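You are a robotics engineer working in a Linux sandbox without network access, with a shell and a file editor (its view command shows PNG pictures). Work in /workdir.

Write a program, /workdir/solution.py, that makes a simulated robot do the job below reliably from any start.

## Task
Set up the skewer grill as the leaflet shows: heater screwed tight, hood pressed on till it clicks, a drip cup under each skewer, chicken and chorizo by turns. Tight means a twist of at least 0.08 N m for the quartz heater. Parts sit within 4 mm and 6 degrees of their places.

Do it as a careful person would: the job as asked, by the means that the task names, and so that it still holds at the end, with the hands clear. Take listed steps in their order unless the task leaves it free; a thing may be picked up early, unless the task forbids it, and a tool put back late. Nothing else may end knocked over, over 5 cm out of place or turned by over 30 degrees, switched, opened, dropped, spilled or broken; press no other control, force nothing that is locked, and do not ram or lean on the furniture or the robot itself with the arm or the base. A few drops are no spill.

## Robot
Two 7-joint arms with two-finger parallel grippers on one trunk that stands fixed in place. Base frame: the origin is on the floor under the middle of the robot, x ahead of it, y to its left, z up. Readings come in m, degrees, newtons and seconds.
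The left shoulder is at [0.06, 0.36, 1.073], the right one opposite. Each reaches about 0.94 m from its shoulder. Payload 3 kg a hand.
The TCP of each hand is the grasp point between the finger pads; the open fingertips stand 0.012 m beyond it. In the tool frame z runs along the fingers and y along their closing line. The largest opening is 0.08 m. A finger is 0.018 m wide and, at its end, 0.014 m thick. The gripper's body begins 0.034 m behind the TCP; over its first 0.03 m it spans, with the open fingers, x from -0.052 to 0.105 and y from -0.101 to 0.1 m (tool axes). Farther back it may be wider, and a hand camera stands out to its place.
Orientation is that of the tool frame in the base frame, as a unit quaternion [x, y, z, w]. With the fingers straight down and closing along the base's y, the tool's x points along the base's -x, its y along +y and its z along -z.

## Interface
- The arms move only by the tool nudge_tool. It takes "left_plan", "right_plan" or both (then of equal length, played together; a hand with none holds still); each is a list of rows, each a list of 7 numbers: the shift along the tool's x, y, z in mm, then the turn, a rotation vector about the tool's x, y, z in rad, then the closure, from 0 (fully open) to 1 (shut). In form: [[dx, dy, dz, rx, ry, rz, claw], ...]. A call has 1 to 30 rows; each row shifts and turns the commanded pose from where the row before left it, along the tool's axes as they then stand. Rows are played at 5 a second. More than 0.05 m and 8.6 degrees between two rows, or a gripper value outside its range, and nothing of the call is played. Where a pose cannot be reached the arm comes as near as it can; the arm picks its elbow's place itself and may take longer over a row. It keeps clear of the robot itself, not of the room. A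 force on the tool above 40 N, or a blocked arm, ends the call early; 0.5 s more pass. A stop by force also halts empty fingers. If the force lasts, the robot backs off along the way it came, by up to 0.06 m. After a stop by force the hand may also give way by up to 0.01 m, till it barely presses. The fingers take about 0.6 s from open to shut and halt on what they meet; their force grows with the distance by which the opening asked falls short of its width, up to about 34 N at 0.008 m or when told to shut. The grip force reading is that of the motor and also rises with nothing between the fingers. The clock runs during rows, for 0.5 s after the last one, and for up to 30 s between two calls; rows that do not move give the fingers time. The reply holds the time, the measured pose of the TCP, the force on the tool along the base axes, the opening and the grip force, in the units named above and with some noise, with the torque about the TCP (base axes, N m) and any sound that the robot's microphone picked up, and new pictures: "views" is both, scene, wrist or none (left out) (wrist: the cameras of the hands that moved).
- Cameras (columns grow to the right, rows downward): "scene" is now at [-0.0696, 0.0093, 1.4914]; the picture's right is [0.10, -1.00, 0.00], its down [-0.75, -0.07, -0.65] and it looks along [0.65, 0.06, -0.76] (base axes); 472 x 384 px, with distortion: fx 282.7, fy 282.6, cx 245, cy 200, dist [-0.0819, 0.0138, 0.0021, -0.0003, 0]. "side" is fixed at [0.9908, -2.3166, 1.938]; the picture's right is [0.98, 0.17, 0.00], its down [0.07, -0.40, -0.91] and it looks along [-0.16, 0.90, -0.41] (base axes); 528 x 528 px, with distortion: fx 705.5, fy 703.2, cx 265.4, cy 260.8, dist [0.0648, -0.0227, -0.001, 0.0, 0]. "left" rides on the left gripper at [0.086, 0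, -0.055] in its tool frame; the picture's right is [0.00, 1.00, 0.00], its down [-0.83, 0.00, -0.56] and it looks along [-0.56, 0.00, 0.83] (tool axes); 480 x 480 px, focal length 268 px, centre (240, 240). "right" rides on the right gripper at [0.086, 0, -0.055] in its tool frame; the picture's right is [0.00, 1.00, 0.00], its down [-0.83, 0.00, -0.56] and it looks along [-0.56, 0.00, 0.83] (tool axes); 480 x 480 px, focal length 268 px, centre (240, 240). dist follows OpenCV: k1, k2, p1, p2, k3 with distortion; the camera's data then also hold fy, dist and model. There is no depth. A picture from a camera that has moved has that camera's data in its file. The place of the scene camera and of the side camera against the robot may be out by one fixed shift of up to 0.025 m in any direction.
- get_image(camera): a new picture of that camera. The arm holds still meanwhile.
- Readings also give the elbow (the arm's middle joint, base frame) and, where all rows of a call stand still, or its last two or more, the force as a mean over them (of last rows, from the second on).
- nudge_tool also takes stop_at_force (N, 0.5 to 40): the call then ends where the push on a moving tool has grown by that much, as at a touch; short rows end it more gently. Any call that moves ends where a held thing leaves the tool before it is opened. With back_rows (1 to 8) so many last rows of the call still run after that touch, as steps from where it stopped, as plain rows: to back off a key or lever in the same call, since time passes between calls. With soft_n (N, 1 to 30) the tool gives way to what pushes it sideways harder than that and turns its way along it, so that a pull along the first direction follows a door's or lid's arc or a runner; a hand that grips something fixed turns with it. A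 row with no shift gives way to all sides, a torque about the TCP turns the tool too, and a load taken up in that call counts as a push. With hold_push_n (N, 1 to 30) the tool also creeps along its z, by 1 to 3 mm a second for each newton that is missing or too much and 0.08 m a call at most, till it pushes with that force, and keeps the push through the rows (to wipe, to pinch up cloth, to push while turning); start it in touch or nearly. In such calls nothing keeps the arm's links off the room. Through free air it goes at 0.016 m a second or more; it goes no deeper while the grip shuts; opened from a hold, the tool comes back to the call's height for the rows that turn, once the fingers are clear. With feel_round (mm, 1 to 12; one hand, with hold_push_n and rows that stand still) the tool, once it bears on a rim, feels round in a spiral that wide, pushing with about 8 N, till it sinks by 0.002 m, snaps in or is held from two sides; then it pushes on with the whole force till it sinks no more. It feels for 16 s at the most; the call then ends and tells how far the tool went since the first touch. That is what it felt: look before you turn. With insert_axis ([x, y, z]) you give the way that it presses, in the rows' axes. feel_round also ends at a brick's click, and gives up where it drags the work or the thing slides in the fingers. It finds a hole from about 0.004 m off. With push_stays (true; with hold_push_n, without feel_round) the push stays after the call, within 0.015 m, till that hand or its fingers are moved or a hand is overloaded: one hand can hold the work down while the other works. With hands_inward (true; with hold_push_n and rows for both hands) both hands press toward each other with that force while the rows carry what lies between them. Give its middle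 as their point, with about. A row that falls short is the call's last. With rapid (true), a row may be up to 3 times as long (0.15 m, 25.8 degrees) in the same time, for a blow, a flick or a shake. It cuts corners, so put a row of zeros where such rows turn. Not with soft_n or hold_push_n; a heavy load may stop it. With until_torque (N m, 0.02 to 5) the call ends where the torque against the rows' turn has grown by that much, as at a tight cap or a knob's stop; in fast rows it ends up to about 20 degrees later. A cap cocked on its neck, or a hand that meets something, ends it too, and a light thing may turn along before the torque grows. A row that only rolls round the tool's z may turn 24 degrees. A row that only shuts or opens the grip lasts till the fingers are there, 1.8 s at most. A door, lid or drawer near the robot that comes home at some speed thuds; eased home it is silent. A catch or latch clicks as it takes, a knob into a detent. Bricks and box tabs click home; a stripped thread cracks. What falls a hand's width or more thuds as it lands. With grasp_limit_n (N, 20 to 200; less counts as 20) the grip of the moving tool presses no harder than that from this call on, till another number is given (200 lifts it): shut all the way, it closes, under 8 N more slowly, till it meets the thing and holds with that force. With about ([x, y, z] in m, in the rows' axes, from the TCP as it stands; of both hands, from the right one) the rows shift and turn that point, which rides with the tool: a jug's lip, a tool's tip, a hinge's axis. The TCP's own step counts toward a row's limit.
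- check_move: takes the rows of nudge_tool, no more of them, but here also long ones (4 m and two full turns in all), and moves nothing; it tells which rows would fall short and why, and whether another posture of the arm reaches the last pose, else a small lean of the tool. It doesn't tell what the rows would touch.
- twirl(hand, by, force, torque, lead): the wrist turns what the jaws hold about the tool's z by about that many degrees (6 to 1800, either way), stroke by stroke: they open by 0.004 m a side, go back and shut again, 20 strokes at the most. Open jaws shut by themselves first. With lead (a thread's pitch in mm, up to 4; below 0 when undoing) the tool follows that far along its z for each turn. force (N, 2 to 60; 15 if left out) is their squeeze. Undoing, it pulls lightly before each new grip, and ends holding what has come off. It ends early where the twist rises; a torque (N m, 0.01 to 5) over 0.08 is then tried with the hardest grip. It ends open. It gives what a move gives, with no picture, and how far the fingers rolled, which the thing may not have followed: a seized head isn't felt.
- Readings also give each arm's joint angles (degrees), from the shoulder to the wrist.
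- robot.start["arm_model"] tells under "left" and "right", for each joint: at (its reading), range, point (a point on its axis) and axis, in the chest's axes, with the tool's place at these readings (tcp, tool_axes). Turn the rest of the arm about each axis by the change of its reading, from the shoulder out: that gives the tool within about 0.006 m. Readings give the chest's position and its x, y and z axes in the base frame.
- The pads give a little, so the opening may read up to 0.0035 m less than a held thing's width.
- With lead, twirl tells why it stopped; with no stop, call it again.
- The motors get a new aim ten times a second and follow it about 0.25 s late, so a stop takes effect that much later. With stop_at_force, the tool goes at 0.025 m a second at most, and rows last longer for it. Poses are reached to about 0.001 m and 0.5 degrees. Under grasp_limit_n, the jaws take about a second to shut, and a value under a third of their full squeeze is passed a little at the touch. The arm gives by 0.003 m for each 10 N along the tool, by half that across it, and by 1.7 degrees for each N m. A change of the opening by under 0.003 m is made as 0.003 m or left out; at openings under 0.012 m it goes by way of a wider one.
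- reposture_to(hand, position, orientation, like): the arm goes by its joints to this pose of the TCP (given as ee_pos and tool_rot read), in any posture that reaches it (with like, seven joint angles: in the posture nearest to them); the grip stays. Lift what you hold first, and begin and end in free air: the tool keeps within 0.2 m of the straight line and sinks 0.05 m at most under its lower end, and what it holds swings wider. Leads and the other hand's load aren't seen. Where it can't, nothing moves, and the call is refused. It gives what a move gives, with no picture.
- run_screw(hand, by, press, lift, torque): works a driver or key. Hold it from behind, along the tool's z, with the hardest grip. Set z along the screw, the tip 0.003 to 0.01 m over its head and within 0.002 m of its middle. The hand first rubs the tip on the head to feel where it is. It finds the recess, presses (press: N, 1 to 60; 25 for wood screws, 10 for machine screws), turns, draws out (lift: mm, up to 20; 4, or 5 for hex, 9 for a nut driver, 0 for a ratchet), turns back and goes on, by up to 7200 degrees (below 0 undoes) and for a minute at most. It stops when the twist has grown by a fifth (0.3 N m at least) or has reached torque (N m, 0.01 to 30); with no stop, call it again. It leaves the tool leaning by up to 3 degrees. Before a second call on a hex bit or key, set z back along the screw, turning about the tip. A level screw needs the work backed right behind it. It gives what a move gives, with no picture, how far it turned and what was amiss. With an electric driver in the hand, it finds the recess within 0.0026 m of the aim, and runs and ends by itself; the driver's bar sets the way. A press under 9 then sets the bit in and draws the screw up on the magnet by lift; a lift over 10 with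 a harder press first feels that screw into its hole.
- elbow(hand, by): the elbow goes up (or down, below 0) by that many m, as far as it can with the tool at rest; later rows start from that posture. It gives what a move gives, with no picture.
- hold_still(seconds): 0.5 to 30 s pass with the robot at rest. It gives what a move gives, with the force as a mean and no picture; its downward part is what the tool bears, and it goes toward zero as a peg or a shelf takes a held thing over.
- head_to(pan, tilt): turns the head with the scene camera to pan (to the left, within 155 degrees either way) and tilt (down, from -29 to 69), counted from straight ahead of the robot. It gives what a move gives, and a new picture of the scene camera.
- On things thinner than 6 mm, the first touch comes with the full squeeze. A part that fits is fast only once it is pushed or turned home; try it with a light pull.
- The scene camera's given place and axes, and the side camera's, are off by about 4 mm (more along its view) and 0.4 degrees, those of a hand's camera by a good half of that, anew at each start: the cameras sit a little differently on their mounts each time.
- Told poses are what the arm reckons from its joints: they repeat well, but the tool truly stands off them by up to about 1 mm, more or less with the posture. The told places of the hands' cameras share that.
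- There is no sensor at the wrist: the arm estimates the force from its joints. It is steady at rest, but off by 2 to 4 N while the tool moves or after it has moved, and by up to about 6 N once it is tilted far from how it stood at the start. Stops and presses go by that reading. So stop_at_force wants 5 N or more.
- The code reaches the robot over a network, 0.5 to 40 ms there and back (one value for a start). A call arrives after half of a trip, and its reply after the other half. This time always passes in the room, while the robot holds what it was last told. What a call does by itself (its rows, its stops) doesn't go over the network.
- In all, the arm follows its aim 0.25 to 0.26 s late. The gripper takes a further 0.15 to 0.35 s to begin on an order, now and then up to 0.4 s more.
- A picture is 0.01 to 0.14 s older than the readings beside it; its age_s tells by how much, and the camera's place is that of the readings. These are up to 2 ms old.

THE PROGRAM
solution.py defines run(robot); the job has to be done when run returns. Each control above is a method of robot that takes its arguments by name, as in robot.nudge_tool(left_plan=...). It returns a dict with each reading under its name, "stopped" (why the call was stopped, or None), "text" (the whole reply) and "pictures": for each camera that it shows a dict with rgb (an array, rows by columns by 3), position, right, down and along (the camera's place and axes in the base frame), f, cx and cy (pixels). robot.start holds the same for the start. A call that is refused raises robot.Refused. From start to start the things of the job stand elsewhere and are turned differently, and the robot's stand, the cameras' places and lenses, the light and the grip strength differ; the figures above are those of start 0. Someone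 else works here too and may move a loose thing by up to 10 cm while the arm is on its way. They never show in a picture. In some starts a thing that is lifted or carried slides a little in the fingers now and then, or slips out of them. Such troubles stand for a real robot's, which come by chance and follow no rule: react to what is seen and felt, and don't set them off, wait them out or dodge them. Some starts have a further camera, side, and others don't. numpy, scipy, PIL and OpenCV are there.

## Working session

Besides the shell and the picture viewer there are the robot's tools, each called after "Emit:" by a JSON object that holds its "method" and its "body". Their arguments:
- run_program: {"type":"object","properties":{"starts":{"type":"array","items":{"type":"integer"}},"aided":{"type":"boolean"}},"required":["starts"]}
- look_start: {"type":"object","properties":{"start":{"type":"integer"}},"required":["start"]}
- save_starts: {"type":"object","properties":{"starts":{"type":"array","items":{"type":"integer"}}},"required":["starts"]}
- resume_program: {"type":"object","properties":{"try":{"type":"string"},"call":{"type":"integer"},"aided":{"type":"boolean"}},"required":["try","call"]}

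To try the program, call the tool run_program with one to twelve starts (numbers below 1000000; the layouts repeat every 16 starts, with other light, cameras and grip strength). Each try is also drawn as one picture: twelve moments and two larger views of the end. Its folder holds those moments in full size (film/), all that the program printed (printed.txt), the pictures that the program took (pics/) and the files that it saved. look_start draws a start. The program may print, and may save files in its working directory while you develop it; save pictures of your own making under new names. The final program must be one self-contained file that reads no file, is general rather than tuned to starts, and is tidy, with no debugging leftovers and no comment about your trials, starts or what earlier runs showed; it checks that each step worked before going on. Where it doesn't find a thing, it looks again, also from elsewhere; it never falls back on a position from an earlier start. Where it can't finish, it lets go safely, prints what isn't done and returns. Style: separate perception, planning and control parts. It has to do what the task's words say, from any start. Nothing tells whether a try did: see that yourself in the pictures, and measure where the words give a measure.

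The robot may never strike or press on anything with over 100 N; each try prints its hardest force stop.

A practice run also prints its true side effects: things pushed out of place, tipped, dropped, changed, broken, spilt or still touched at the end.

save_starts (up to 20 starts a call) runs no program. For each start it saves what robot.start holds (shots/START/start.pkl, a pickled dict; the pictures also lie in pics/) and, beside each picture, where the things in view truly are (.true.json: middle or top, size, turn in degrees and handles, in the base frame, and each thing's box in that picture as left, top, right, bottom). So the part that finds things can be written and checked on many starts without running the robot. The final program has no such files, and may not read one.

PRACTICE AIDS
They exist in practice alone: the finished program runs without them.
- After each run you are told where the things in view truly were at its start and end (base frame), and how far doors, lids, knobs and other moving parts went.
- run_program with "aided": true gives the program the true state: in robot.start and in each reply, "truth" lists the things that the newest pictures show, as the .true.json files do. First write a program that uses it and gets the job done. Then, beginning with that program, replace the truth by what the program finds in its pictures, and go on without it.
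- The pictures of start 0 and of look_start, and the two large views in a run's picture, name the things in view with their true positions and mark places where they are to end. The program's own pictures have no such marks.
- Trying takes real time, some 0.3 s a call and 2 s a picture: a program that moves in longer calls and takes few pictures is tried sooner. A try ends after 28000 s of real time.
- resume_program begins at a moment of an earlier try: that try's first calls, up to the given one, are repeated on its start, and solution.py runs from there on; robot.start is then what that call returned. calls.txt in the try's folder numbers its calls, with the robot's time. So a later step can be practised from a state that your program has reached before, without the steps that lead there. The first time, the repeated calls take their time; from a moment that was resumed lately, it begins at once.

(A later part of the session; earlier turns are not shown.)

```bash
    """How the tool stands to a part: at which of its holds, tilted, short of its axis, and turned about it."""
    kind: Kind
    hold: int = 0
    tilt: float = 0.0
    short: float = 0.0
    azimuth: float = 0.0

    @property
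    def width(self):
        return self.kind.holds[self.hold][1] * MM

    @property
    def opening(self):
        return self.width + 2 * FINGER_GAP

    def tool_pose(self, thing, table):
        upright = align(UP, thing.pose.z)
        pose = Pose(thing.point(self.kind.holds[self.hold][0]) - self.short * upright @ heading(self.azimuth),
                    upright @ tool_axes(self.azimuth, self.tilt))
        lowest = pose.outward(hand_points(round(self.opening, 3))[0])[:, 2].min()
        return pose.raised(max(table + 2.5 * MM - lowest, 0.0))


@dataclass(frozen=True)
class Transfer:
    """One hand takes a part with one grip and sets it down with another turn of the same grip."""
    cost: float
    side: str
    thing: Thing
    target: Thing
    take: Grip
    put: Grip
    early: float = 0.0   # height over its target at which the part is let go
    slot: Slot = None    # the slot that the target belongs to, if it is on the grill


def rise_of(thing, obstacles):
    """How far a part has to go straight up to come free of what it stands in or on."""
    points = thing.pose.outward(part_points(thing.kind))
    rises = np.arange(0.015, 0.2, 0.01)
    return next((rise for rise in rises if obstacles.distance(points + rise * UP) > 8 * MM), rises[-1])


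def way_cost(side, poses, opening, obstacles):
    """The cost of a few tool poses that a hand has to pass through."""
    cost = 0.0
    for pose in poses:
        cost = max(cost, strain(side, pose))
        if cost == np.inf:
            return cost
    room = GOOD_CLEARANCE
    for pose in poses:
        room = min(room, obstacles.clearance(side, pose, opening))
        if room < LEAST_CLEARANCE:
            return np.inf
    return cost + ((GOOD_CLEARANCE - room) / (7 * MM)) ** 2


def best_grip(side, thing, grip, obstacles, rise):
    """The cheapest turn of a grip about a part that is to rise, or come down, by so much."""
    best = (np.inf, None)
    for azimuth in range(0, 360, 8):
        grip = replace(grip, azimuth=azimuth)
        pose = grip.tool_pose(thing, obstacles.table)
        way = [pose, pose.raised(rise / 2), pose.raised(rise), pose.backed(APPROACH)]
        if strain(side, pose) < best[0]:
            cost = way_cost(side, way, grip.opening, obstacles)
            if cost < best[0]:
                best = (cost, grip)
    return best


def best_put(side, target, grip, obstacles, rise):
    """Cost, grip and height of release. A cup on its spindle may slide down the last bit."""
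    on_spindle = target.kind is CUP and target.pose.p[2] > obstacles.table + 0.03
    best = (np.inf, None, 0.0)
    for early in (0.0, 0.008, 0.016) if on_spindle else (0.0,):
        if best[0] > 100 * early:
            cost, put = best_grip(side, target.shifted(early * UP), grip, obstacles, (0.1 if on_spindle else rise) - early)
            if cost + 100 * early < best[0]:
                best = (cost + 100 * early, put, early)
    return best


def plan_transfer(world, things, target):
    """The best way to bring one of these parts to the target in one go, or None."""
    best = None
    at_target = Obstacles.of(world, without=things[0] if len(things) == 1 else None)
    around = {thing: Obstacles.of(world, without=thing) for thing in things}
    rises = {thing: rise_of(thing, around[thing]) + HEADROOM for thing in things}
    descent = rise_of(target, at_target) + HEADROOM
    for short, (rank, tilt), side in product((0.0, 4 * MM, 8 * MM), enumerate(target.kind.tilts), SIDES):
        cost = 0.1 * rank + (short / (3 * MM)) ** 2
        grip = Grip(target.kind, tilt=tilt, short=np.copysign(short, tilt))
        if best and cost >= best.cost:
            continue
        put_cost, put, early = best_put(side, target, grip, at_target, descent)
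        for thing in things:
            if put is None or (best and cost + put_cost >= best.cost):
                break
            take_cost, take = best_grip(side, thing, grip, around[thing], rises[thing])
            if take and (best is None or cost + put_cost + take_cost < best.cost):
                best = Transfer(cost + put_cost + take_cost, side, thing, target, take, put, early)
    return best


def plan_regrip(world, things, seat):
    """A transfer to a bare spot of the table from which a part can go on to its seat, or None."""
    obstacles = Obstacles.of(world)
    spots = [p for p in world.bare if obstacles.distance(p[None] + 5 * MM * UP, table=False) > 0.06]
    spots.sort(key=lambda p: max(norm(p - shoulder) for shoulder in SHOULDER.values()))
    for spot in spots[:8]:
        parked = Thing(seat.kind, Pose(spot))
        if plan_transfer(world, [parked], seat):
            transfer = plan_transfer(world, things, parked)
            if transfer:
                return transfer
    return None


def plan_filling(world, slot):
    """The next transfer toward filling a slot, or None."""
    things, seat = world.spare(slot.kind), world.seat(slot)
    direct = plan_transfer(world, things, seat)
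    return replace(direct, slot=slot) if direct else plan_regrip(world, things, seat)


def plan_hold(world, thing, tilts):
    """The side and the grip with which a part on the grill is best held where it is, or None."""
    obstacles = Obstacles(world.table, [other for other in world.parts() + world.posts if not other.sits_at(thing)])
    options = [(*best_grip(side, thing, Grip(thing.kind, tilt=tilt), obstacles, 0.0), side)
               for side, tilt in product(SIDES, tilts)]
    _, grip, side = min(options, key=itemgetter(0))
    return grip and (side, grip)


def view_pose(target, distance, azimuth, tilt):
    """The tool pose from which the hand camera looks at a point."""
    axes = tool_axes(azimuth, tilt)
    return Pose(target - axes @ (CAMERA_ALONG * distance + CAMERA_PLACE), axes)


def lookouts(side, farther=False):
    """Tool poses at shoulder height from which one hand sees its half of the table. The last is the outermost."""
    spots = (((0.76, 0.14, 15, 10), (0.70, 0.16, -70, 10), (0.76, 0.36, -15, 10)) if farther else
             ((0.60, 0.10, 15, 12), (0.66, 0.22, -35, 5), (0.62, 0.34, -10, 10)))
    return [Pose(np.array([x, SIDES[side] * y, SHOULDER[side][2]]), tool_axes(SIDES[side] * azimuth, tilt))
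            for x, y, azimuth, tilt in spots]


def close_views(side, base):
    """Tool poses from which one hand sees the base from several sides."""
    return [view_pose(base.point(50), distance, SIDES[side] * azimuth, tilt)
            for distance, azimuth, tilt in ((0.3, 10, 25), (0.22, -35, 30), (0.24, -90, 10), (0.24, -35, 0))]


def plan_watch(world, side, busy=()):
    """Where an idle hand waits with its camera on the grill, out of the way of the other hand's poses."""
    for distance, azimuth in ((0.45, 65), (0.53, 70), (0.62, 75), (0.7, 75)):
        pose = view_pose(world.base.point(110), distance, -SIDES[side] * azimuth, 25)
        hand = Obstacles(0.0, [Thing(hand_kind(80), pose)])
        if strain(side, pose) < np.inf and all(hand.clearance(OTHER[side], at, 0.08) > 0.05 for at in busy):
            break
    return pose


'''+s[b:]
open('src/c_plan.py','w').write(s)
s=open('src/a_model.py').read()
s=s.replace('''SHOULDER = {''','''OTHER = {"left": "right", "right": "left"}
SHOULDER = {''')
open('src/a_model.py','w').write(s)
E
cat > src/d_ctl.py <<'E'


# ======================================================================================
# Control
# ======================================================================================

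FULL_OPENING = 0.08
ELBOW_UP = [0, 10, 0, 115, 0, 55, 0]   # joint angles of an arm that reaches straight ahead


class Setback(Exception):
    """A step did not work; the job looks again and retries."""


class Arm:
    """One arm. Every move starts from the pose that was last measured."""

    def __init__(self, robot, side):
        self.robot, self.side = robot, side
        self.reply = robot.start
        self.closure = self.closure_for(self.opening)
        self.load = None   # the part in the fingers, with its pose in the tool frame
        self.heard_click = False

    @staticmethod
    def closure_for(opening):
        return float(np.clip(1 - opening / FULL_OPENING, 0, 1))

    @property
    def pose(self):
        return Pose(np.array(self.reply[f"{self.side}_ee_pos"]),
                    Rotation.from_quat(self.reply[f"{self.side}_tool_rot"]).as_matrix())

    @property
    def opening(self):
        return self.reply[f"{self.side}_gripper_width"]

    @property
    def hand(self):
        return Thing(hand_kind(round(self.opening / MM)), self.pose)

    @property
    def held(self):
        return Thing(self.load.kind, self.pose @ self.load.pose)

    @held.setter
    def held(self, thing):
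        self.load = Thing(thing.kind, self.pose.inverse() @ thing.pose)

    def call(self, control, **arguments):
        """Runs one of the robot's controls, and returns why it stopped early, or None."""
        try:
            self.reply = control(**arguments)
        except self.robot.Refused as refusal:
            raise Setback(f"a move was refused: {refusal}") from refusal
        self.heard_click |= any(sound in str(self.reply.get("heard")) for sound in ("snap", "click"))
        if self.load and self.opening < 0.5 * self.load.kind.holds[0][1] * MM:
            name, self.load = self.load.kind.name, None
            raise Setback(f"the {name} left the fingers")
        return self.reply["stopped"]

    def picture(self):
        return self.robot.get_image(camera=self.side)["pictures"][self.side]

    def play(self, poses, **options):
        """Plays one row for each pose, and returns why it stopped early, or None."""
        rows = []
        for before, after in zip([self.pose, *poses], poses):
            step = before.inverse() @ after
            rows.append([*map(float, step.p / MM), *map(float, Rotation.from_matrix(step.R).as_rotvec()), self.closure])
        for first in range(0, len(rows), 30):
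            stopped = self.call(self.robot.nudge_tool, **{f"{self.side}_plan": rows[first:first + 30]}, **options)
            if stopped:
                return stopped
        return None

    def line(self, goal, step):
        return [to_pose(state) for state in between(to_state(self.side, self.pose), to_state(self.side, goal), step)]

    def travel(self, corners):
        """Follows a way through free air, easing into and out of its corners."""
        step = 0.028 if self.load else 0.035
        poses = []
        for a, b in zip(corners, corners[1:]):
            if norm(b - a) > MM:
                shares = np.linspace(0, np.pi, int(np.pi / 2 * norm(b - a) / step) + 3)[1:]
                poses += [to_pose(a + (b - a) * (1 - np.cos(share)) / 2) for share in shares]
        stopped = self.play(poses + [to_pose(corners[-1])])
        if stopped:
            raise Setback(f"a move was stopped: {stopped}")

    def settle(self, goal, tolerance=0.35 * MM):
        """Takes out what is left between the tool and a pose close by."""
        for _ in range(3):
            if norm(to_state(self.side, self.pose) - to_state(self.side, goal)) < 3 * tolerance \
                    and norm(self.pose.p - goal.p) < tolerance:
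                break
            if self.feel(goal, 10):
                raise Setback("the hand met something")
        if norm(self.pose.p - goal.p) > 3 * MM + tolerance:
            raise Setback("the arm does not reach its aim")

    def feel(self, goal, force, step=0.005):
        """Moves straight toward a pose; True if it met this force on the way."""
        return bool(self.play(self.line(goal, step) + [goal], stop_at_force=force))

    def slide(self, goal):
        """Moves straight to a pose, out of a tight place."""
        self.travel([to_state(self.side, self.pose), to_state(self.side, goal)])

    def unfold(self, pose):
        """Goes to a pose in free air by the joints, which puts the elbow up."""
        self.call(self.robot.reposture_to, hand=self.side, position=pose.p.tolist(),
                  orientation=Rotation.from_matrix(pose.R).as_quat().tolist(), like=ELBOW_UP)

    def mind_elbow(self):
        """Raises the elbow if it has sunk to one side."""
        across = unit(np.cross(UP, arm_posture(self.side, self.pose)[0] - SHOULDER[self.side]))
        if abs((self.reply[f"{self.side}_elbow"] - SHOULDER[self.side]) @ across) > 0.1:
            with suppress(Setback):
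                self.call(self.robot.elbow, hand=self.side, by=0.1)

    def open_to(self, opening):
        self.load, self.closure = None, self.closure_for(opening)
        if abs(self.opening - min(opening, FULL_OPENING)) > MM:
            self.play([self.pose] * 2)

    def shut(self):
        self.closure = 1.0
        self.play([self.pose] * 2, grasp_limit_n=200)

    def twirl(self, **how):
        stopped = self.call(self.robot.twirl, hand=self.side, **how)
        self.closure = self.closure_for(self.opening)
        return stopped
E
sed -i 's/^from dataclasses import/from contextlib import suppress\nfrom dataclasses import/; s/^from functools import cached_property, lru_cache/from functools import cached_property, lru_cache, partial/' src/a_model.py
cat > src/e_job.py <<'E'


# ======================================================================================
# The job
# ======================================================================================

TRIES = 6            # for each step
TOUCH = 6            # N: the force that counts as a touch
CLICK_FORCE = 30     # N: the most with which the hood is pressed
HEATER_TORQUE = 0.2  # N m: well over the 0.08 that counts as tight
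HEATER_PITCH = 4     # mm


class Job:
    def __init__(self, robot):
        self.arms = {side: Arm(robot, side) for side in SIDES}
        self.mounts = {side: Pose(np.zeros(3)) for side in SIDES}
        self.world = World()
        self.under_way = None   # the transfer whose part is in the fingers

    def run(self):
        steps = [("finding the parts", self.get_ready)]
        fastenings = {HEATER: ("screwing the heater tight", self.screw_heater),
                      HOOD: ("pressing the hood on", self.press_hood)}
        for slot in SLOTS:
            steps.append((f"putting on the {slot}", partial(self.fill, slot)))
            steps += [fastenings[slot.kind]] if slot.kind in fastenings else []
        while steps and self.attempt(*steps[0]):
            steps.pop(0)
        with suppress(Setback):
            self.free_hands()
            for arm in self.arms.values():
                self.go(arm, lookouts(arm.side)[-1])
        print("Not done: " + ", ".join(name for name, _ in steps) if steps else "The grill is set up.")

    def attempt(self, name, step):
        """Does a step; after a setback it frees the hands, looks over the table and tries again."""
        for earlier in range(TRIES):
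            try:
                if earlier:
                    self.free_hands()
                    self.survey()
                step()
                return True
            except Setback as setback:
                print(f"Setback in {name}: {setback}")
        return False

    # ---- moving and looking

    def go(self, arm, pose):
        obstacles = Obstacles.of(self.world, hands=[self.arms[OTHER[arm.side]].hand])
        if norm(to_state(arm.side, arm.pose) - to_state(arm.side, pose)) > 5 * MM:
            way = Router(arm.side, arm.opening, obstacles, arm.load).route(arm.pose, pose)
            if way is None:
                raise Setback(f"the {arm.side} hand has no free way")
            arm.travel(way)
            arm.mind_elbow()
            arm.settle(pose, 3 * MM)

    def look(self, arm):
        return View(arm.picture(), arm.pose, arm.opening, self.mounts[arm.side], [self.arms[OTHER[arm.side]].hand])

    def make_room(self, side, busy):
        """Sends the other hand to where it can watch without being in the way of these poses."""
        idle = self.arms[OTHER[side]]
        idle.open_to(FULL_OPENING)
        self.go(idle, plan_watch(self.world, idle.side, busy))

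    def survey(self):
        """Looks over the table, and from more places if something is missing."""
        views, base = [], None
        for farther in (False, True):
            for arm in self.arms.values():
                self.go(self.arms[OTHER[arm.side]], lookouts(OTHER[arm.side])[-1])
                for pose in lookouts(arm.side, farther):
                    self.go(arm, pose)
                    arm.open_to(FULL_OPENING)
                    views.append(self.look(arm))
            base = find_base(views, self.world)
            if base:
                self.world.base, self.world.table = base, self.world.table or base.pose.p[2]
                if take_stock(views, self.world, thorough=farther):
                    return
        if base is None:
            raise Setback("the base is not in sight")

    def calibrate(self, arm):
        """Finds from close views of the base how the hand's camera is mounted, and where the label is."""
        world, views = self.world, []
        poses = close_views(arm.side, world.base)
        self.make_room(arm.side, poses)
        for pose in poses:
            with suppress(Setback):
                self.go(arm, pose)
                views.append(self.look(arm))
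        others = world.parts(world.base)
        first = find_base(views, world)
        if first is None or len(views) < 3:
            raise Setback("the base cannot be seen from close by")
        correction, base, _ = mount_error(views, first, others)
        for view in views:
            view.pose = view.pose @ correction
            seen = track([view], base, others)
            if seen is None or norm(seen.pose.p - base.pose.p) > 3 * MM:
                raise Setback("the base has moved")
        self.mounts[arm.side] = self.mounts[arm.side] @ correction
        world.base = with_label_in_front(views, base, others)
        return base.pose.p[2]

    def watch_grill(self, arm):
        """Views of the grill from both hands, which agree on where the base is."""
        world = self.world
        views = [self.look(arm), self.look(self.arms[OTHER[arm.side]])]
        others = world.parts(world.base) + ([arm.held] if arm.load else [])
        own, side = (paint_fit([view], world.base, others)[1] > 0.3 and track([view], world.base, others) for view in views)
        if own or side and norm(side.pose.p - world.base.pose.p) > 3 * MM:
            world.base = own or side
        elif not side:
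            world.base = find_base(views, world) or world.base
        if side:
            views[1].pose = world.base.pose @ side.pose.inverse() @ views[1].pose
        return views

    # ---- handling parts

    def reach(self, arm, thing, grip):
        """Brings the open fingers round a part, and returns the part as it is seen there."""
        world = self.world
        others = [other for other in world.parts() if norm(other.pose.p - thing.pose.p) > MM]
        arm.open_to(grip.opening)
        self.go(arm, grip.tool_pose(thing, world.table).backed(APPROACH))
        views = [self.look(arm)]
        thing = track(views, thing, others)
        if thing is None:
            raise Setback(f"the {grip.kind.name} is not where it was")
        if arm.feel(grip.tool_pose(thing, world.table), TOUCH + 2):
            raise Setback(f"the hand met something on its way to the {grip.kind.name}")
        views.append(self.look(arm))
        near = track(views[1:], thing, others)
        if near is None or norm(near.middle - thing.middle) > FINGER_GAP:
            raise Setback(f"the {grip.kind.name} is not between the fingers")
        thing = track(views, near, others) or near
        arm.settle(grip.tool_pose(thing, world.table), 0.6 * MM)
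        return thing

    def grasp(self, arm, thing, grip):
        arm.shut()
        if abs(arm.opening - grip.width) > 5 * MM:
            raise Setback(f"the fingers do not hold the {grip.kind.name} as they should")
        across = arm.pose.R[:, 1]
        arm.held = thing.shifted((arm.pose.p - grip.tool_pose(thing, self.world.table).p) @ across * across)

    def release(self, arm):
        arm.open_to(arm.opening + 9 * MM)
        arm.slide(arm.pose.backed(APPROACH))

    def deliver(self, arm, transfer):
        """Carries the held part over its target and lowers it, under both cameras, till it sits there."""
        world, kind = self.world, arm.load.kind
        entry = kind.entry * MM if transfer.slot or kind in SKEWERS else 0.0
        self.go(arm, transfer.put.tool_pose(transfer.target, world.table).raised(entry + HEADROOM))
        touches = 0
        for _ in range(9):
            views = self.watch_grill(arm)
            target = (world.seat(transfer.slot) if transfer.slot else transfer.target).shifted(transfer.early * UP)
            held = track_held(views, arm.held, arm.pose, world.parts())
            if held is None:
                raise Setback(f"the {kind.name} is not seen in the fingers")
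            arm.held = held
            offset = held.pose.p - target.pose.p
            height, miss = offset[2], norm(offset[:2])
            threaded = kind is CUP and touches > 1 and miss < 2.5 * MM and height + transfer.early < 30 * MM
            if held.sits_at(target) or threaded:
                return
            goal = carrying_pose(arm.pose, held, target)
            if miss > 3 * MM and height < entry + 5 * MM:
                arm.slide(arm.pose.raised(entry + 15 * MM - height))
                height = entry + 15 * MM
            if miss > 8 * MM:
                self.go(arm, goal.raised(height))
                continue
            arm.settle(goal.raised(height + (1.5 * MM if touches else 0)))
            depth = 25 * MM if height > 0.1 else 0.0 if transfer.early else -4 * MM
            touches += arm.feel(goal.raised(depth), TOUCH + min(touches, 3), 0.005 if height > 0.1 else 0.003)
        raise Setback(f"the {kind.name} does not go into its place")

    def carry_out(self, transfer):
        world, arm = self.world, self.arms[transfer.side]
        take = transfer.take.tool_pose(transfer.thing, world.table)
        put = transfer.put.tool_pose(transfer.target, world.table)
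        self.make_room(arm.side, [take, take.raised(0.15), put, put.raised(0.15)])
        thing = self.reach(arm, transfer.thing, transfer.take)
        self.grasp(arm, thing, transfer.take)
        world.loose.remove(transfer.thing)
        self.under_way = replace(transfer, thing=thing)
        arm.play(arm.line(arm.pose.raised(rise_of(thing, Obstacles.of(world))), 0.008))
        self.deliver(arm, transfer)
        if transfer.slot == Slot(HOOD):
            self.click(arm)
        self.release(arm)
        views = self.watch_grill(arm)
        seen = track(views, world.seat(transfer.slot) if transfer.slot else transfer.target, world.parts())
        if seen is None:
            raise Setback(f"the {thing.kind.name} is not where it was let go")
        world.add(seen)

    def free_hands(self):
        """Puts back what a hand holds, and brings both hands out into the open."""
        for arm in self.arms.values():
            if arm.load:
                back = self.under_way
                self.deliver(arm, replace(back, target=back.thing, put=back.take, early=0.0, slot=None))
                self.release(arm)
            elif Obstacles.of(self.world, hands=[self.arms[OTHER[arm.side]].hand]).clearance(arm.side, arm.pose, arm.opening) < GOOD_CLEARANCE:
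                arm.open_to(arm.opening + (9 * MM if arm.closure == 1 else 0))
                arm.slide(arm.pose.backed(APPROACH))

    # ---- the steps

    def get_ready(self):
        if self.world.base is None:
            for arm in self.arms.values():
                rest = lookouts(arm.side)[-1]
                arm.slide(arm.pose.raised(max(rest.p[2] - arm.pose.p[2], 0)))
                arm.unfold(rest)
            self.survey()
        self.world.table = np.mean([self.calibrate(arm) for arm in self.arms.values()])
        self.survey()

    def fill(self, slot):
        for _ in range(4):
            if slot in self.world.filled:
                return
            if not self.world.spare(slot.kind):
                raise Setback(f"no {slot.kind.name} is in sight")
            transfer = plan_filling(self.world, slot)
            if transfer is None:
                raise Setback(f"the {slot.kind.name} cannot be taken as it lies")
            self.carry_out(transfer)
        raise Setback(f"the {slot.kind.name} does not stay in its place")

    def hold_in_place(self, slot, tilts):
        """Brings open fingers round a part on the grill."""
        seat = self.world.seat(slot)
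        plan = plan_hold(self.world, seat, tilts)
        if plan is None:
            raise Setback(f"the {slot} is out of reach")
        side, grip = plan
        pose = grip.tool_pose(seat, self.world.table)
        self.make_room(side, [pose, pose.backed(APPROACH)])
        return self.arms[side], self.reach(self.arms[side], seat, grip), grip

    def screw_heater(self):
        arm, heater, _ = self.hold_in_place(Slot(HEATER), tilts=(0,))
        for _ in range(3):
            stopped = arm.twirl(by=1100, force=20, torque=HEATER_TORQUE, lead=HEATER_PITCH)
            if stopped:
                break
        self.release(arm)
        home = heater.shifted(-HEATER.sink * MM * UP)
        seen = track(self.watch_grill(arm), home, [self.world.base])
        if "torque asked for" not in str(stopped) or seen is None or norm(seen.middle - home.middle) > 3 * MM:
            raise Setback("the heater is not screwed home")

    def click(self, arm):
        """Presses the held hood down, unless it has clicked already."""
        if not arm.heard_click:
            arm.feel(arm.pose.raised(-0.018), CLICK_FORCE, MM)

    def press_hood(self):
        if not any(arm.heard_click for arm in self.arms.values()):
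            arm, hood, grip = self.hold_in_place(Slot(HOOD), HOOD.tilts)
            self.grasp(arm, hood, grip)
            self.click(arm)
            self.release(arm)
            if not arm.heard_click:
                raise Setback("the hood did not click")


def run(robot):
    Job(robot).run()
E
python - <<'E'
s=open('/workdir/src/c_plan.py').read()
s=s.replace('''def view_pose(target''','''def carrying_pose(tool, held, target):
    """The tool pose at which a part, held as it is now, stands at its target."""
    rotation = align(held.pose.z, target.pose.z)
    return Pose(target.pose.p + rotation @ (tool.p - held.pose.p), rotation @ tool.R)


def view_pose(target''')
open('/workdir/src/c_plan.py','w').write(s)
E
cat > src/z_dev.py <<'E'


import pickle,time,sys,traceback
np.set_printoptions(suppress=True,precision=1,linewidth=200)
_K={'red grill base':BASE,'quartz heater':HEATER,'slotted heater guard':GUARD,'guard hood':HOOD,'drip cup':CUP,'chicken skewer':CHICKEN,'chorizo skewer':CHORIZO}
_S=dict(n=0,truth=[],t=0,job=None,calls=0)
def _ser(t): return t and (t.kind.name,t.pose.p,t.pose.R)
def _err(t):
    c=[x for x in _S['truth'] if _K.get(x['name']) is t.kind]
    if not c: return ''
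    x=min(c,key=lambda x:norm(t.middle-x['centre']));return f" err {(t.middle-x['centre'])/MM} tilt {x['tilt']}"
def _p(*a): print(f"[{_S['t']:.0f} p{_S['n']} c{_S['calls']}]",*a)
def _picture(s):
    r=s.robot.get_image(camera=s.side);_S['n']+=1;_S['calls']+=1;j=_S['job'];w=j.world
    T=r.get('truth',[]);_S['truth']=T+[x for x in _S['truth'] if x.get('n')==_S['n']-1]
    for x in T:x['n']=_S['n']
    tag=sys._getframe(2).f_code.co_name
    o=j.arms[OTHER[s.side]]
    pickle.dump({**s.reply,**{k:v for k,v in o.reply.items() if k.startswith(o.side)},**r,'mount':(j.mounts[s.side].p,j.mounts[s.side].R),'mounts':{h:(m.p,m.R) for h,m in j.mounts.items()},
      'world':dict(base=_ser(w.base),table=w.table,filled=[(x.kind.name,x.spindle) for x in w.filled],loose=[_ser(t) for t in w.loose],sockets=[_ser(t) for t in w.sockets],posts=[_ser(t) for t in w.posts],bare=w.bare),
      'held':[_ser(a.held) for a in j.arms.values() if a.load]},open(f"p{_S['n']:03d}_{tag}.pkl",'wb'))
    return r['pictures'][s.side]
Arm.picture=_picture
_call=Arm.call
def _c(s,control,**k):
    _S['calls']+=1;e0=s.reply[s.side+'_elbow']
    try: return _call(s,control,**k)
    except Setback as e:
        _p('   call setback',e,s.pose.p/MM);raise
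    finally:
        r=s.reply;_S['t']=r['time_s']
        if 'hand' in k: _p('   ',s.side,{a:b for a,b in k.items() if a in('by','like')},'elbow',e0,r[s.side+'_elbow'],r[s.side+'_joint angles'],r['stopped'],r.get('fingers rolled',''))
        elif r['stopped'] or r.get('heard'): _p('    stop',str(r['stopped'])[:50],r.get('heard',''),s.pose.p/MM,r[s.side+'_wrist_force'])
        for a in r:
            if 'reach' in a:_p('    SHORT',a,str(r[a])[:200],r[s.side+'_joint angles'])
        if abs(r[s.side+'_elbow'][1])>0.52:_p('    ELBOW',s.side,r[s.side+'_elbow'])
Arm.call=_c
_locate=locate
def locate(views,thing,*a):
    f,c=_locate(views,thing,*a);who=sys._getframe(2).f_code.co_name
    if sys._getframe(1).f_code.co_name in('track','track_held') and (who!='take_stock' or c<0.75) and (thing.kind is not BASE or c<0.75 or norm(f.middle-thing.middle)>1.5*MM):
        _p(f'     {who} {f.kind.name} v{len(views)} c={c:.2f} moved {(f.middle-thing.middle)/MM} lean {f.lean:.1f}'+_err(f))
    return f,c
_ts=take_stock
def take_stock(views,world,*a,**k):
    t0=time.process_time();old=list(world.loose);r=_ts(views,world,*a,**k)
    _p(f'  stock {r} {time.process_time()-t0:.0f}s table {world.table:.4f} posts {len(world.posts)} bare {len(world.bare)} base {world.base.pose.p/MM} yaw {azimuth_of(world.base.pose.R[:,0]):.0f}'+_err(world.base),'missing',[(k.name,world.missing(k)) for k in PARTS if world.missing(k)])
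    for t in world.loose:
        if old and not any(norm(t.middle-o.middle)<0.008 for o in old):_p('   NEW',t.kind.name,t.middle/MM,f'lean {t.lean:.0f} az {azimuth_of(t.pose.z):.0f}',_err(t))
    return r
_co=Job.carry_out
def _carry(s,t):
    _p(f'TRANSFER {t.slot or t.thing.kind.name+" to table"} {t.side} cost {t.cost:.1f} from {t.thing.middle/MM} lean {t.thing.lean:.0f} to {t.target.middle/MM} lean {t.target.lean:.0f} hold {t.take.hold} tilt {t.take.tilt} short {t.take.short} az {t.take.azimuth}>{t.put.azimuth} early {t.early}');_co(s,t)
Job.carry_out=_carry
def run(robot):
    j=_S['job']=Job(robot);t0=time.process_time();out=sys.stdout;sys.stdout=open('log.txt','w',buffering=1)
    try: j.run()
    except Exception: traceback.print_exc(file=sys.stdout)
    _p('END cpu',round(time.process_time()-t0),{h:m.p/MM for h,m in j.mounts.items()});sys.stdout=out
    print(''.join(l for l in open('log.txt') if not l.startswith('['))[-600:]+' '*3000)
E
cat > build.py <<'E'
import sys
parts=['a_model','b_see','b_find','c_plan','d_ctl','e_job']+sys.argv[1:]
open('/workdir/solution.py','w').write(''.join(open(f'/workdir/src/{p}.py').read() for p in parts))
E
python build.py z_dev && python -c "import solution" && python - <<'E'
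import sys;sys.path.insert(0,'/workdir')
from solution import *
np.set_printoptions(precision=3)
w=World();w.base=Thing(BASE,Pose(np.array([0.7,-0.05,0.74])));w.table=0.74
for s in SIDES:
    for p in lookouts(s)+lookouts(s,True)+close_views(s,w.base)+[plan_watch(w,s)]:print(s,p.p,round(strain(s,p),2),np.round(arm_posture(s,p)[2:],2))
E
```

```text
left [0.6   0.1   1.073] 0.15 [ 0.52 51.96  8.24 46.81]
left [0.66  0.22  1.073] 0.03 [  0.55  58.6   -1.91 -23.18]
left [0.62  0.34  1.073] 0.01 [ 0.48 48.58 -1.47 -9.11]
left [0.76  0.14  1.073] 0.08 [ 0.65 63.3   5.57 36.21]
left [0.7   0.16  1.073] 0.2 [  0.6   60.92  -8.19 -58.13]
left [0.76  0.36  1.073] 0.02 [  0.61  57.4   -2.71 -16.91]
left [ 0.546 -0.077  0.93 ] 0.57 [ 0.52 33.18 21.13 67.91]
left [0.621 0.005 0.881] 0.0 [ 0.49 -0.51 -1.6  -4.46]
left [0.7   0.023 0.923] 0.27 [  0.62  51.24  -9.04 -67.93]
left [ 0.66  -0.022  0.933] 0.0 [ 0.63 57.52  0.   -2.52]
left [0.579 0.209 1.067] 0.54 [  0.44  43.53 -20.64 -65.89]
right [ 0.6   -0.1    1.073] 0.15 [ 0.52 51.96 -8.24 46.81]
right [ 0.66  -0.22   1.073] 0.03 [  0.55  58.6    1.91 -23.18]
right [ 0.62  -0.34   1.073] 0.01 [ 0.48 48.58  1.47 -9.11]
right [ 0.76  -0.14   1.073] 0.08 [ 0.65 63.3  -5.57 36.21]
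right [ 0.7   -0.16   1.073] 0.2 [  0.6   60.92   8.19 -58.13]
right [ 0.76  -0.36   1.073] 0.02 [  0.61  57.4    2.71 -16.91]
right [ 0.546 -0.023  0.93 ] 0.47 [  0.45  24.29 -19.29  60.7 ]
right [ 0.621 -0.105  0.881] 0.05 [  0.44  -3.49   6.31 -17.55]
right [ 0.7   -0.123  0.923] 0.33 [  0.59  48.41   9.54 -75.72]
right [ 0.66  -0.078  0.933] 0.0 [ 0.58 51.88  0.   -9.83]
right [ 0.579 -0.309  1.067] 0.7 [  0.43  49.37  23.12 -77.38]
```

Emit:
{"method": "run_program", "body": {"starts": [0,7], "aided": true}}

```text
start 0: the program ran to its end; ended at 500 s after 182 calls; force stops 0; side effects: none; picture: runs/012_start0/film.png
truly, at the start (base frame, m): red grill base middle [0.712, -0.048, 0.779], turned -83.0 degrees; slotted heater guard middle [0.951, 0.162, 0.81], turned -89.0 degrees; drip cup middle [0.655, 0.143, 0.748], turned -70.0 degrees; chicken skewer middle [0.755, -0.251, 0.84], turned 148.0 degrees; drip cup middle [0.7, 0.23, 0.748], turned -76.0 degrees; chorizo skewer middle [0.824, -0.251, 0.84], turned -59.0 degrees; drip cup middle [0.586, 0.228, 0.748], turned -112.0 degrees; chicken skewer middle [0.754, -0.322, 0.84], turned 27.0 degrees; drip cup middle [0.798, 0.141, 0.748], turned -105.0 degrees; chorizo skewer middle [0.826, -0.319, 0.84], turned -163.0 degrees; drip cup middle [0.82, 0.231, 0.748], turned -89.0 degrees; chicken skewer middle [0.755, -0.39, 0.84], turned -23.0 degrees; drip cup middle [0.685, 0.309, 0.748], turned -84.0 degrees; chorizo skewer middle [0.823, -0.389, 0.84], turned -103.0 degrees; quartz heater middle [0.914, 0.103, 0.804], turned -94.0 degrees; guard hood middle [0.882, 0.36, 0.76], turned -51.0 degrees
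truly, at the end (base frame, m): red grill base middle [0.712, -0.048, 0.779], turned -83.0 degrees; slotted heater guard middle [0.978, 0.295, 0.766], turned 2.0 degrees; drip cup middle [0.655, 0.143, 0.748], turned -70.0 degrees; chicken skewer middle [0.755, -0.251, 0.84], turned 148.0 degrees; drip cup middle [0.7, 0.23, 0.748], turned -76.0 degrees; chorizo skewer middle [0.824, -0.251, 0.84], turned -59.0 degrees; drip cup middle [0.586, 0.228, 0.748], turned -112.0 degrees; chicken skewer middle [0.754, -0.322, 0.84], turned 27.0 degrees; drip cup middle [0.798, 0.141, 0.748], turned -105.0 degrees; chorizo skewer middle [0.826, -0.319, 0.84], turned -163.0 degrees; drip cup middle [0.82, 0.231, 0.748], turned -89.0 degrees; chicken skewer middle [0.755, -0.39, 0.84], turned -23.0 degrees; drip cup middle [0.685, 0.309, 0.748], turned -84.0 degrees; chorizo skewer middle [0.823, -0.389, 0.84], turned -103.0 degrees; quartz heater middle [0.712, -0.048, 0.848], turned 63.0 degrees; guard hood middle [0.882, 0.36, 0.76], turned -51.0 degrees

start 7: the program ran to its end; ended at 1023 s after 399 calls; force stops 0; side effects: none; picture: runs/012_start7/film.png
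truly, at the start (base frame, m): red grill base middle [0.717, -0.061, 0.779], turned -111.0 degrees; slotted heater guard middle [0.968, 0.203, 0.81], turned -93.0 degrees; drip cup middle [0.716, 0.141, 0.748], turned -68.0 degrees; chicken skewer middle [0.755, -0.251, 0.84], turned 148.0 degrees; drip cup middle [0.706, 0.225, 0.748], turned -99.0 degrees; chorizo skewer middle [0.824, -0.251, 0.84], turned -59.0 degrees; drip cup middle [0.684, 0.348, 0.748], turned -55.0 degrees; chicken skewer middle [0.754, -0.322, 0.84], turned 27.0 degrees; drip cup middle [0.797, 0.143, 0.748], turned -90.0 degrees; chorizo skewer middle [0.826, -0.319, 0.84], turned -163.0 degrees; drip cup middle [0.813, 0.22, 0.748], turned -78.0 degrees; chicken skewer middle [0.755, -0.39, 0.84], turned -23.0 degrees; drip cup middle [0.777, 0.357, 0.748], turned -93.0 degrees; chorizo skewer middle [0.823, -0.389, 0.84], turned -103.0 degrees; quartz heater middle [0.877, 0.149, 0.804], turned -112.0 degrees; guard hood middle [0.912, 0.347, 0.76], turned -70.0 degrees
truly, at the end (base frame, m): red grill base middle [0.717, -0.061, 0.779], turned -111.0 degrees; slotted heater guard middle [0.718, -0.061, 0.854], turned -100.0 degrees; drip cup middle [0.765, -0.12, 0.792], turned 23.0 degrees; chicken skewer middle [0.755, -0.251, 0.84], turned 148.0 degrees; drip cup middle [0.695, 0.16, 0.748], turned -78.0 degrees; chorizo skewer middle [0.824, -0.251, 0.84], turned -59.0 degrees; drip cup middle [0.792, -0.049, 0.792], turned 57.0 degrees; chicken skewer middle [0.754, -0.322, 0.84], turned 27.0 degrees; drip cup middle [0.797, 0.143, 0.748], turned -90.0 degrees; chorizo skewer middle [0.826, -0.319, 0.84], turned -163.0 degrees; drip cup middle [0.813, 0.22, 0.748], turned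 -78.0 degrees; chicken skewer middle [0.755, -0.39, 0.84], turned -23.0 degrees; drip cup middle [0.777, 0.357, 0.748], turned -93.0 degrees; chorizo skewer middle [0.823, -0.389, 0.84], turned -103.0 degrees; quartz heater middle [0.717, -0.061, 0.848], turned 53.0 degrees; guard hood middle [0.718, -0.061, 0.936], turned -99.0 degrees
```

```bash
cd /workdir; cut -c1-230 runs/012_start0/log.txt | head -70
```

```text
[3 p0 c2]     left {'like': [0, 10, 0, 115, 0, 55, 0]} elbow [0.1692, 0.3377, 1.3798] [0.1281, 0.3581, 1.3932] [1.6, -2.7, 0.1, 124.2, 1.9, 48.6, -9.5] None 
[7 p0 c4]     right {'like': [0, 10, 0, 115, 0, 55, 0]} elbow [0.0271, -0.3319, 1.3972] [0.1259, -0.3572, 1.3932] [-3.2, -2.9, 4.7, 124.5, 2.2, 48.3, -9.5] None 
[26 p6 c16]   stock False 7s table 0.7416 posts 37 bare 170 base [711.  -46.6 741.6] yaw 37 err [-1.   1.4  1.6] tilt 0 missing [('chorizo', 1)]
[80 p12 c29]   stock True 4s table 0.7416 posts 41 bare 187 base [711.  -46.7 741.4] yaw 37 err [-1.   1.3  1.4] tilt 0 missing []
[80 p12 c29]    NEW chorizo [ 821.8 -389.4  840.7] lean 2 az 176  err [-1.2 -0.4  0.7] tilt 1
[105 p14 c36]     left {'by': 0.1} elbow [0.3539, 0.366, 1.215] [0.3239, 0.3051, 1.2579] [3.6, 42.3, 27.9, 84.9, -11.3, 52.3, -58.9] None 
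[105 p14 c36]     SHORT left hand out of reach, approached as far as the arm can row 1 [3.6, 42.3, 27.9, 84.9, -11.3, 52.3, -58.9]
[124 p16 c42]     right {'by': 0.1} elbow [0.248, -0.3411, 1.339] [0.215, -0.2982, 1.3529] [8.6, 17.1, 27.5, 124.5, -52.6, 31.9, 87.2] None 
[124 p16 c42]     SHORT right hand out of reach, approached as far as the arm can row 1 [8.6, 17.1, 27.5, 124.5, -52.6, 31.9, 87.2]
[134 p18 c47]     right {'by': 0.1} elbow [0.336, -0.428, 1.234] [0.304, -0.3331, 1.289] [-1.1, 34.8, 22.7, 95.2, -4.0, 49.0, -69.6] None 
[134 p18 c47]     SHORT right hand out of reach, approached as far as the arm can row 1 [-1.1, 34.8, 22.7, 95.2, -4.0, 49.0, -69.6]
[165 p26 c63]   stock True 2s table 0.7401 posts 41 bare 170 base [711.8 -47.8 740.1] yaw -83 err [-0.2  0.2  0.1] tilt 0 missing []
[165 p26 c63] TRANSFER heater left cost 1.0 from [915.2 102.6 803.6] lean 0 to [711.8 -47.8 858.1] lean 0 hold 0 tilt 55 short 0.0 az 352>328 early 0.0
[180 p27 c67]      reach heater v1 c=1.06 moved [-0.7 -0.7  1. ] lean 0.3 err [ 0.5 -1.1  0.6] tilt 0
[183 p28 c69]      reach heater v1 c=0.93 moved [-0.1 -0.2 -0. ] lean 0.3 err [ 0.4 -1.3  0.5] tilt 0
[183 p28 c69]      reach heater v2 c=0.95 moved [ 0.1  0.  -0. ] lean 0.3 err [ 0.5 -1.3  0.5] tilt 0
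[193 p30 c75]      deliver heater v2 c=0.98 moved [ 0.  -0.5  0.5] lean 0.4 err [ 0.1 -0.7  0.2] tilt 0
[193 p30 c75]      deliver heater v2 c=0.98 moved [ 0.  -0.5 10.5] lean 0.4 err [ 0.1 -0.7  0.2] tilt 0
[193 p30 c75]      deliver heater v2 c=0.34 moved [ 0.3 -0.6 -4.3] lean 0.5 err [  0.3  -0.8 -23.5] tilt 0
[200 p30 c79]     stop stopped in row 16 (left hand): the force on the to  [711.9 -47.7 911.7] [1.5, 0.5, -1.3]
[200 p32 c81]      deliver heater v2 c=0.94 moved [-0.4  0.3  0.1] lean 0.6 err [-0.5 -0.6  1. ] tilt 0
[200 p32 c81]      deliver heater v2 c=0.93 moved [-0.4  0.3 10.1] lean 0.6 err [-0.5 -0.6  1. ] tilt 0
[200 p32 c81]      deliver heater v2 c=0.42 moved [-0.4  0.2 -4.7] lean 0.0 err [ -0.5  -0.7 -23.8] tilt 0
[203 p34 c85]      carry_out heater v2 c=0.93 moved [ 0.5 -0.3  0.3] lean 0.1 err [-0.6 -0.3  0.4] tilt 0
[210 p34 c87]     ELBOW left [0.1762, 0.5678, 1.2971]
[212 p34 c88]     left {'by': 0.1} elbow [0.1762, 0.5678, 1.2971] [0.1189, 0.3912, 1.393] [-113.2, 9.7, 126.2, 131.3, 18.6, 40.1, -65.4] None 
[219 p35 c91]      reach heater v1 c=1.01 moved [0.6 0.3 0.6] lean 0.0 err [-0.5  0.4  0.6] tilt 0
[222 p36 c93]      reach heater v1 c=1.03 moved [ 0.3  0.2 -0.5] lean 0.2 err [-0.2  0.5  0.1] tilt 0
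[222 p36 c93]      reach heater v2 c=1.01 moved [-0.1 -0.   0.1] lean 0.1 err [-0.2  0.5  0.2] tilt 0
[297 p36 c97]     right {'by': 1100} elbow [0.3071, -0.2541, 1.2582] [0.319, -0.2749, 1.2521] [13.6, 42.5, 15.6, 82.7, -12.5, 56.4, -41.0] the twist at the wrist rose to the torque asked for 885.0
[299 p38 c101]      screw_heater heater v2 c=0.80 moved [-0.4 -0.5  0.5] lean 0.1 err [-0.6 -0.   0.7] tilt 0
[299 p38 c101] TRANSFER guard left cost 2.9 from [952.9 162.2 808.7] lean 0 to [711.4 -48.1 854.2] lean 0 hold 0 tilt 50 short 0.0 az 344>328 early 0.0
[316 p38 c106]     left {'by': 0.1} elbow [0.33, 0.189, 1.138] [0.3449, 0.2291, 1.1632] [-150.0, -60.1, 159.3, 68.4, 72.9, 9.3, -56.8] None 
[316 p38 c106]     SHORT left hand out of reach, approached as far as the arm can row 1 [-150.0, -60.1, 159.3, 68.4, 72.9, 9.3, -56.8]
[316 p39 c107]      reach guard v1 c=1.14 moved [-1.5 -0.5  0.9] lean 0.3 err [ 0.5 -0.3 -0.3] tilt 0
[319 p40 c109]      reach guard v1 c=1.27 moved [-1.1 -0.2  0. ] lean 0.1 err [-0.7 -0.6 -0.3] tilt 0
[319 p40 c109]      reach guard v2 c=1.13 moved [0.  0.1 0. ] lean 0.1 err [-0.6 -0.5 -0.3] tilt 0
[327 p40 c115]     stop stopped in row 11 (left hand): the held thing left thud [ 950.1  160.  1065.7] [0.7, -0.1, -1.1]
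Setback in putting on the guard: a move was stopped: stopped in row 11 (left hand): the held thing left the tool; the commanded pose is now the measured one
[327 p40 c116]    call setback the guard left the fingers [950.6 161.8 897.3]
Setback in putting on the guard: the guard left the fingers
[342 p40 c119]     left {'by': 0.1} elbow [0.084, 0.1192, 1.2922] [0.1283, 0.2551, 1.375] [-83.8, -13.2, 108.1, 115.1, 5.6, 51.8, 37.4] None 
[359 p46 c131]   stock False 2s table 0.7401 posts 48 bare 154 base [711.7 -47.9 740. ] yaw -83 err [-0.3  0.1  0. ] tilt 0 missing [('guard', 1)]
[388 p52 c144]   stock True 7s table 0.7401 posts 41 bare 182 base [711.7 -47.8 740. ] yaw -83 err [-0.3  0.2 -0. ] tilt 0 missing []
[388 p52 c144]    NEW guard [978.1 295.4 764.2] lean 91 az 80  err [ 0.1  0.4 -1.8] tilt 92
Setback in putting on the guard: the guard cannot be taken as it lies
[429 p58 c157]      take_stock guard v6 c=0.71 moved [-0.5 -0.4  0.6] lean 91.0 err [-0.4  0.  -1.2] tilt 92
[429 p58 c157]   stock True 2s table 0.7401 posts 39 bare 156 base [711.8 -47.9 740. ] yaw -83 err [-0.2  0.1 -0. ] tilt 0 missing []
Setback in putting on the guard: the guard cannot be taken as it lies
[463 p64 c169]      take_stock guard v6 c=0.69 moved [-0.   0.1 -0.3] lean 91.0 err [-0.4  0.1 -1.5] tilt 92
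[463 p64 c169]   stock True 2s table 0.7401 posts 41 bare 160 base [711.7 -48.  739.8] yaw -83 err [-0.3 -0.  -0.2] tilt 0 missing []
Setback in putting on the guard: the guard cannot be taken as it lies
[497 p68 c179]     right {'by': 0.1} elbow [0.2162, -0.429, 1.3521] [0.2009, -0.3841, 1.3669] [-37.3, 14.5, 53.9, 107.9, -11.5, 58.7, -14.1] None 
[497 p68 c179]     SHORT right hand out of reach, approached as far as the arm can row 1 [-37.3, 14.5, 53.9, 107.9, -11.5, 58.7, -14.1]
[500 p70 c182]      take_stock guard v6 c=0.72 moved [-0.  -0.   0.1] lean 90.9 err [-0.5  0.1 -1.4] tilt 92
[500 p70 c182]   stock True 2s table 0.7401 posts 40 bare 157 base [711.7 -47.8 739.8] yaw -83 err [-0.3  0.2 -0.2] tilt 0 missing []
Setback in putting on the guard: the guard cannot be taken as it lies
Not done: putting on the guard, putting on the hood, pressing the hood on, putting on the cup on spindle 2, putting on the cup on spindle 3, putting on the cup on spindle 1, putting on the cup on spindle 4, putting on the cup on s
[500 p70 c182] END cpu 117 {'left': array([-0.8,  0.8,  0.9]), 'right': array([0. , 0.2, 1.2])}
```

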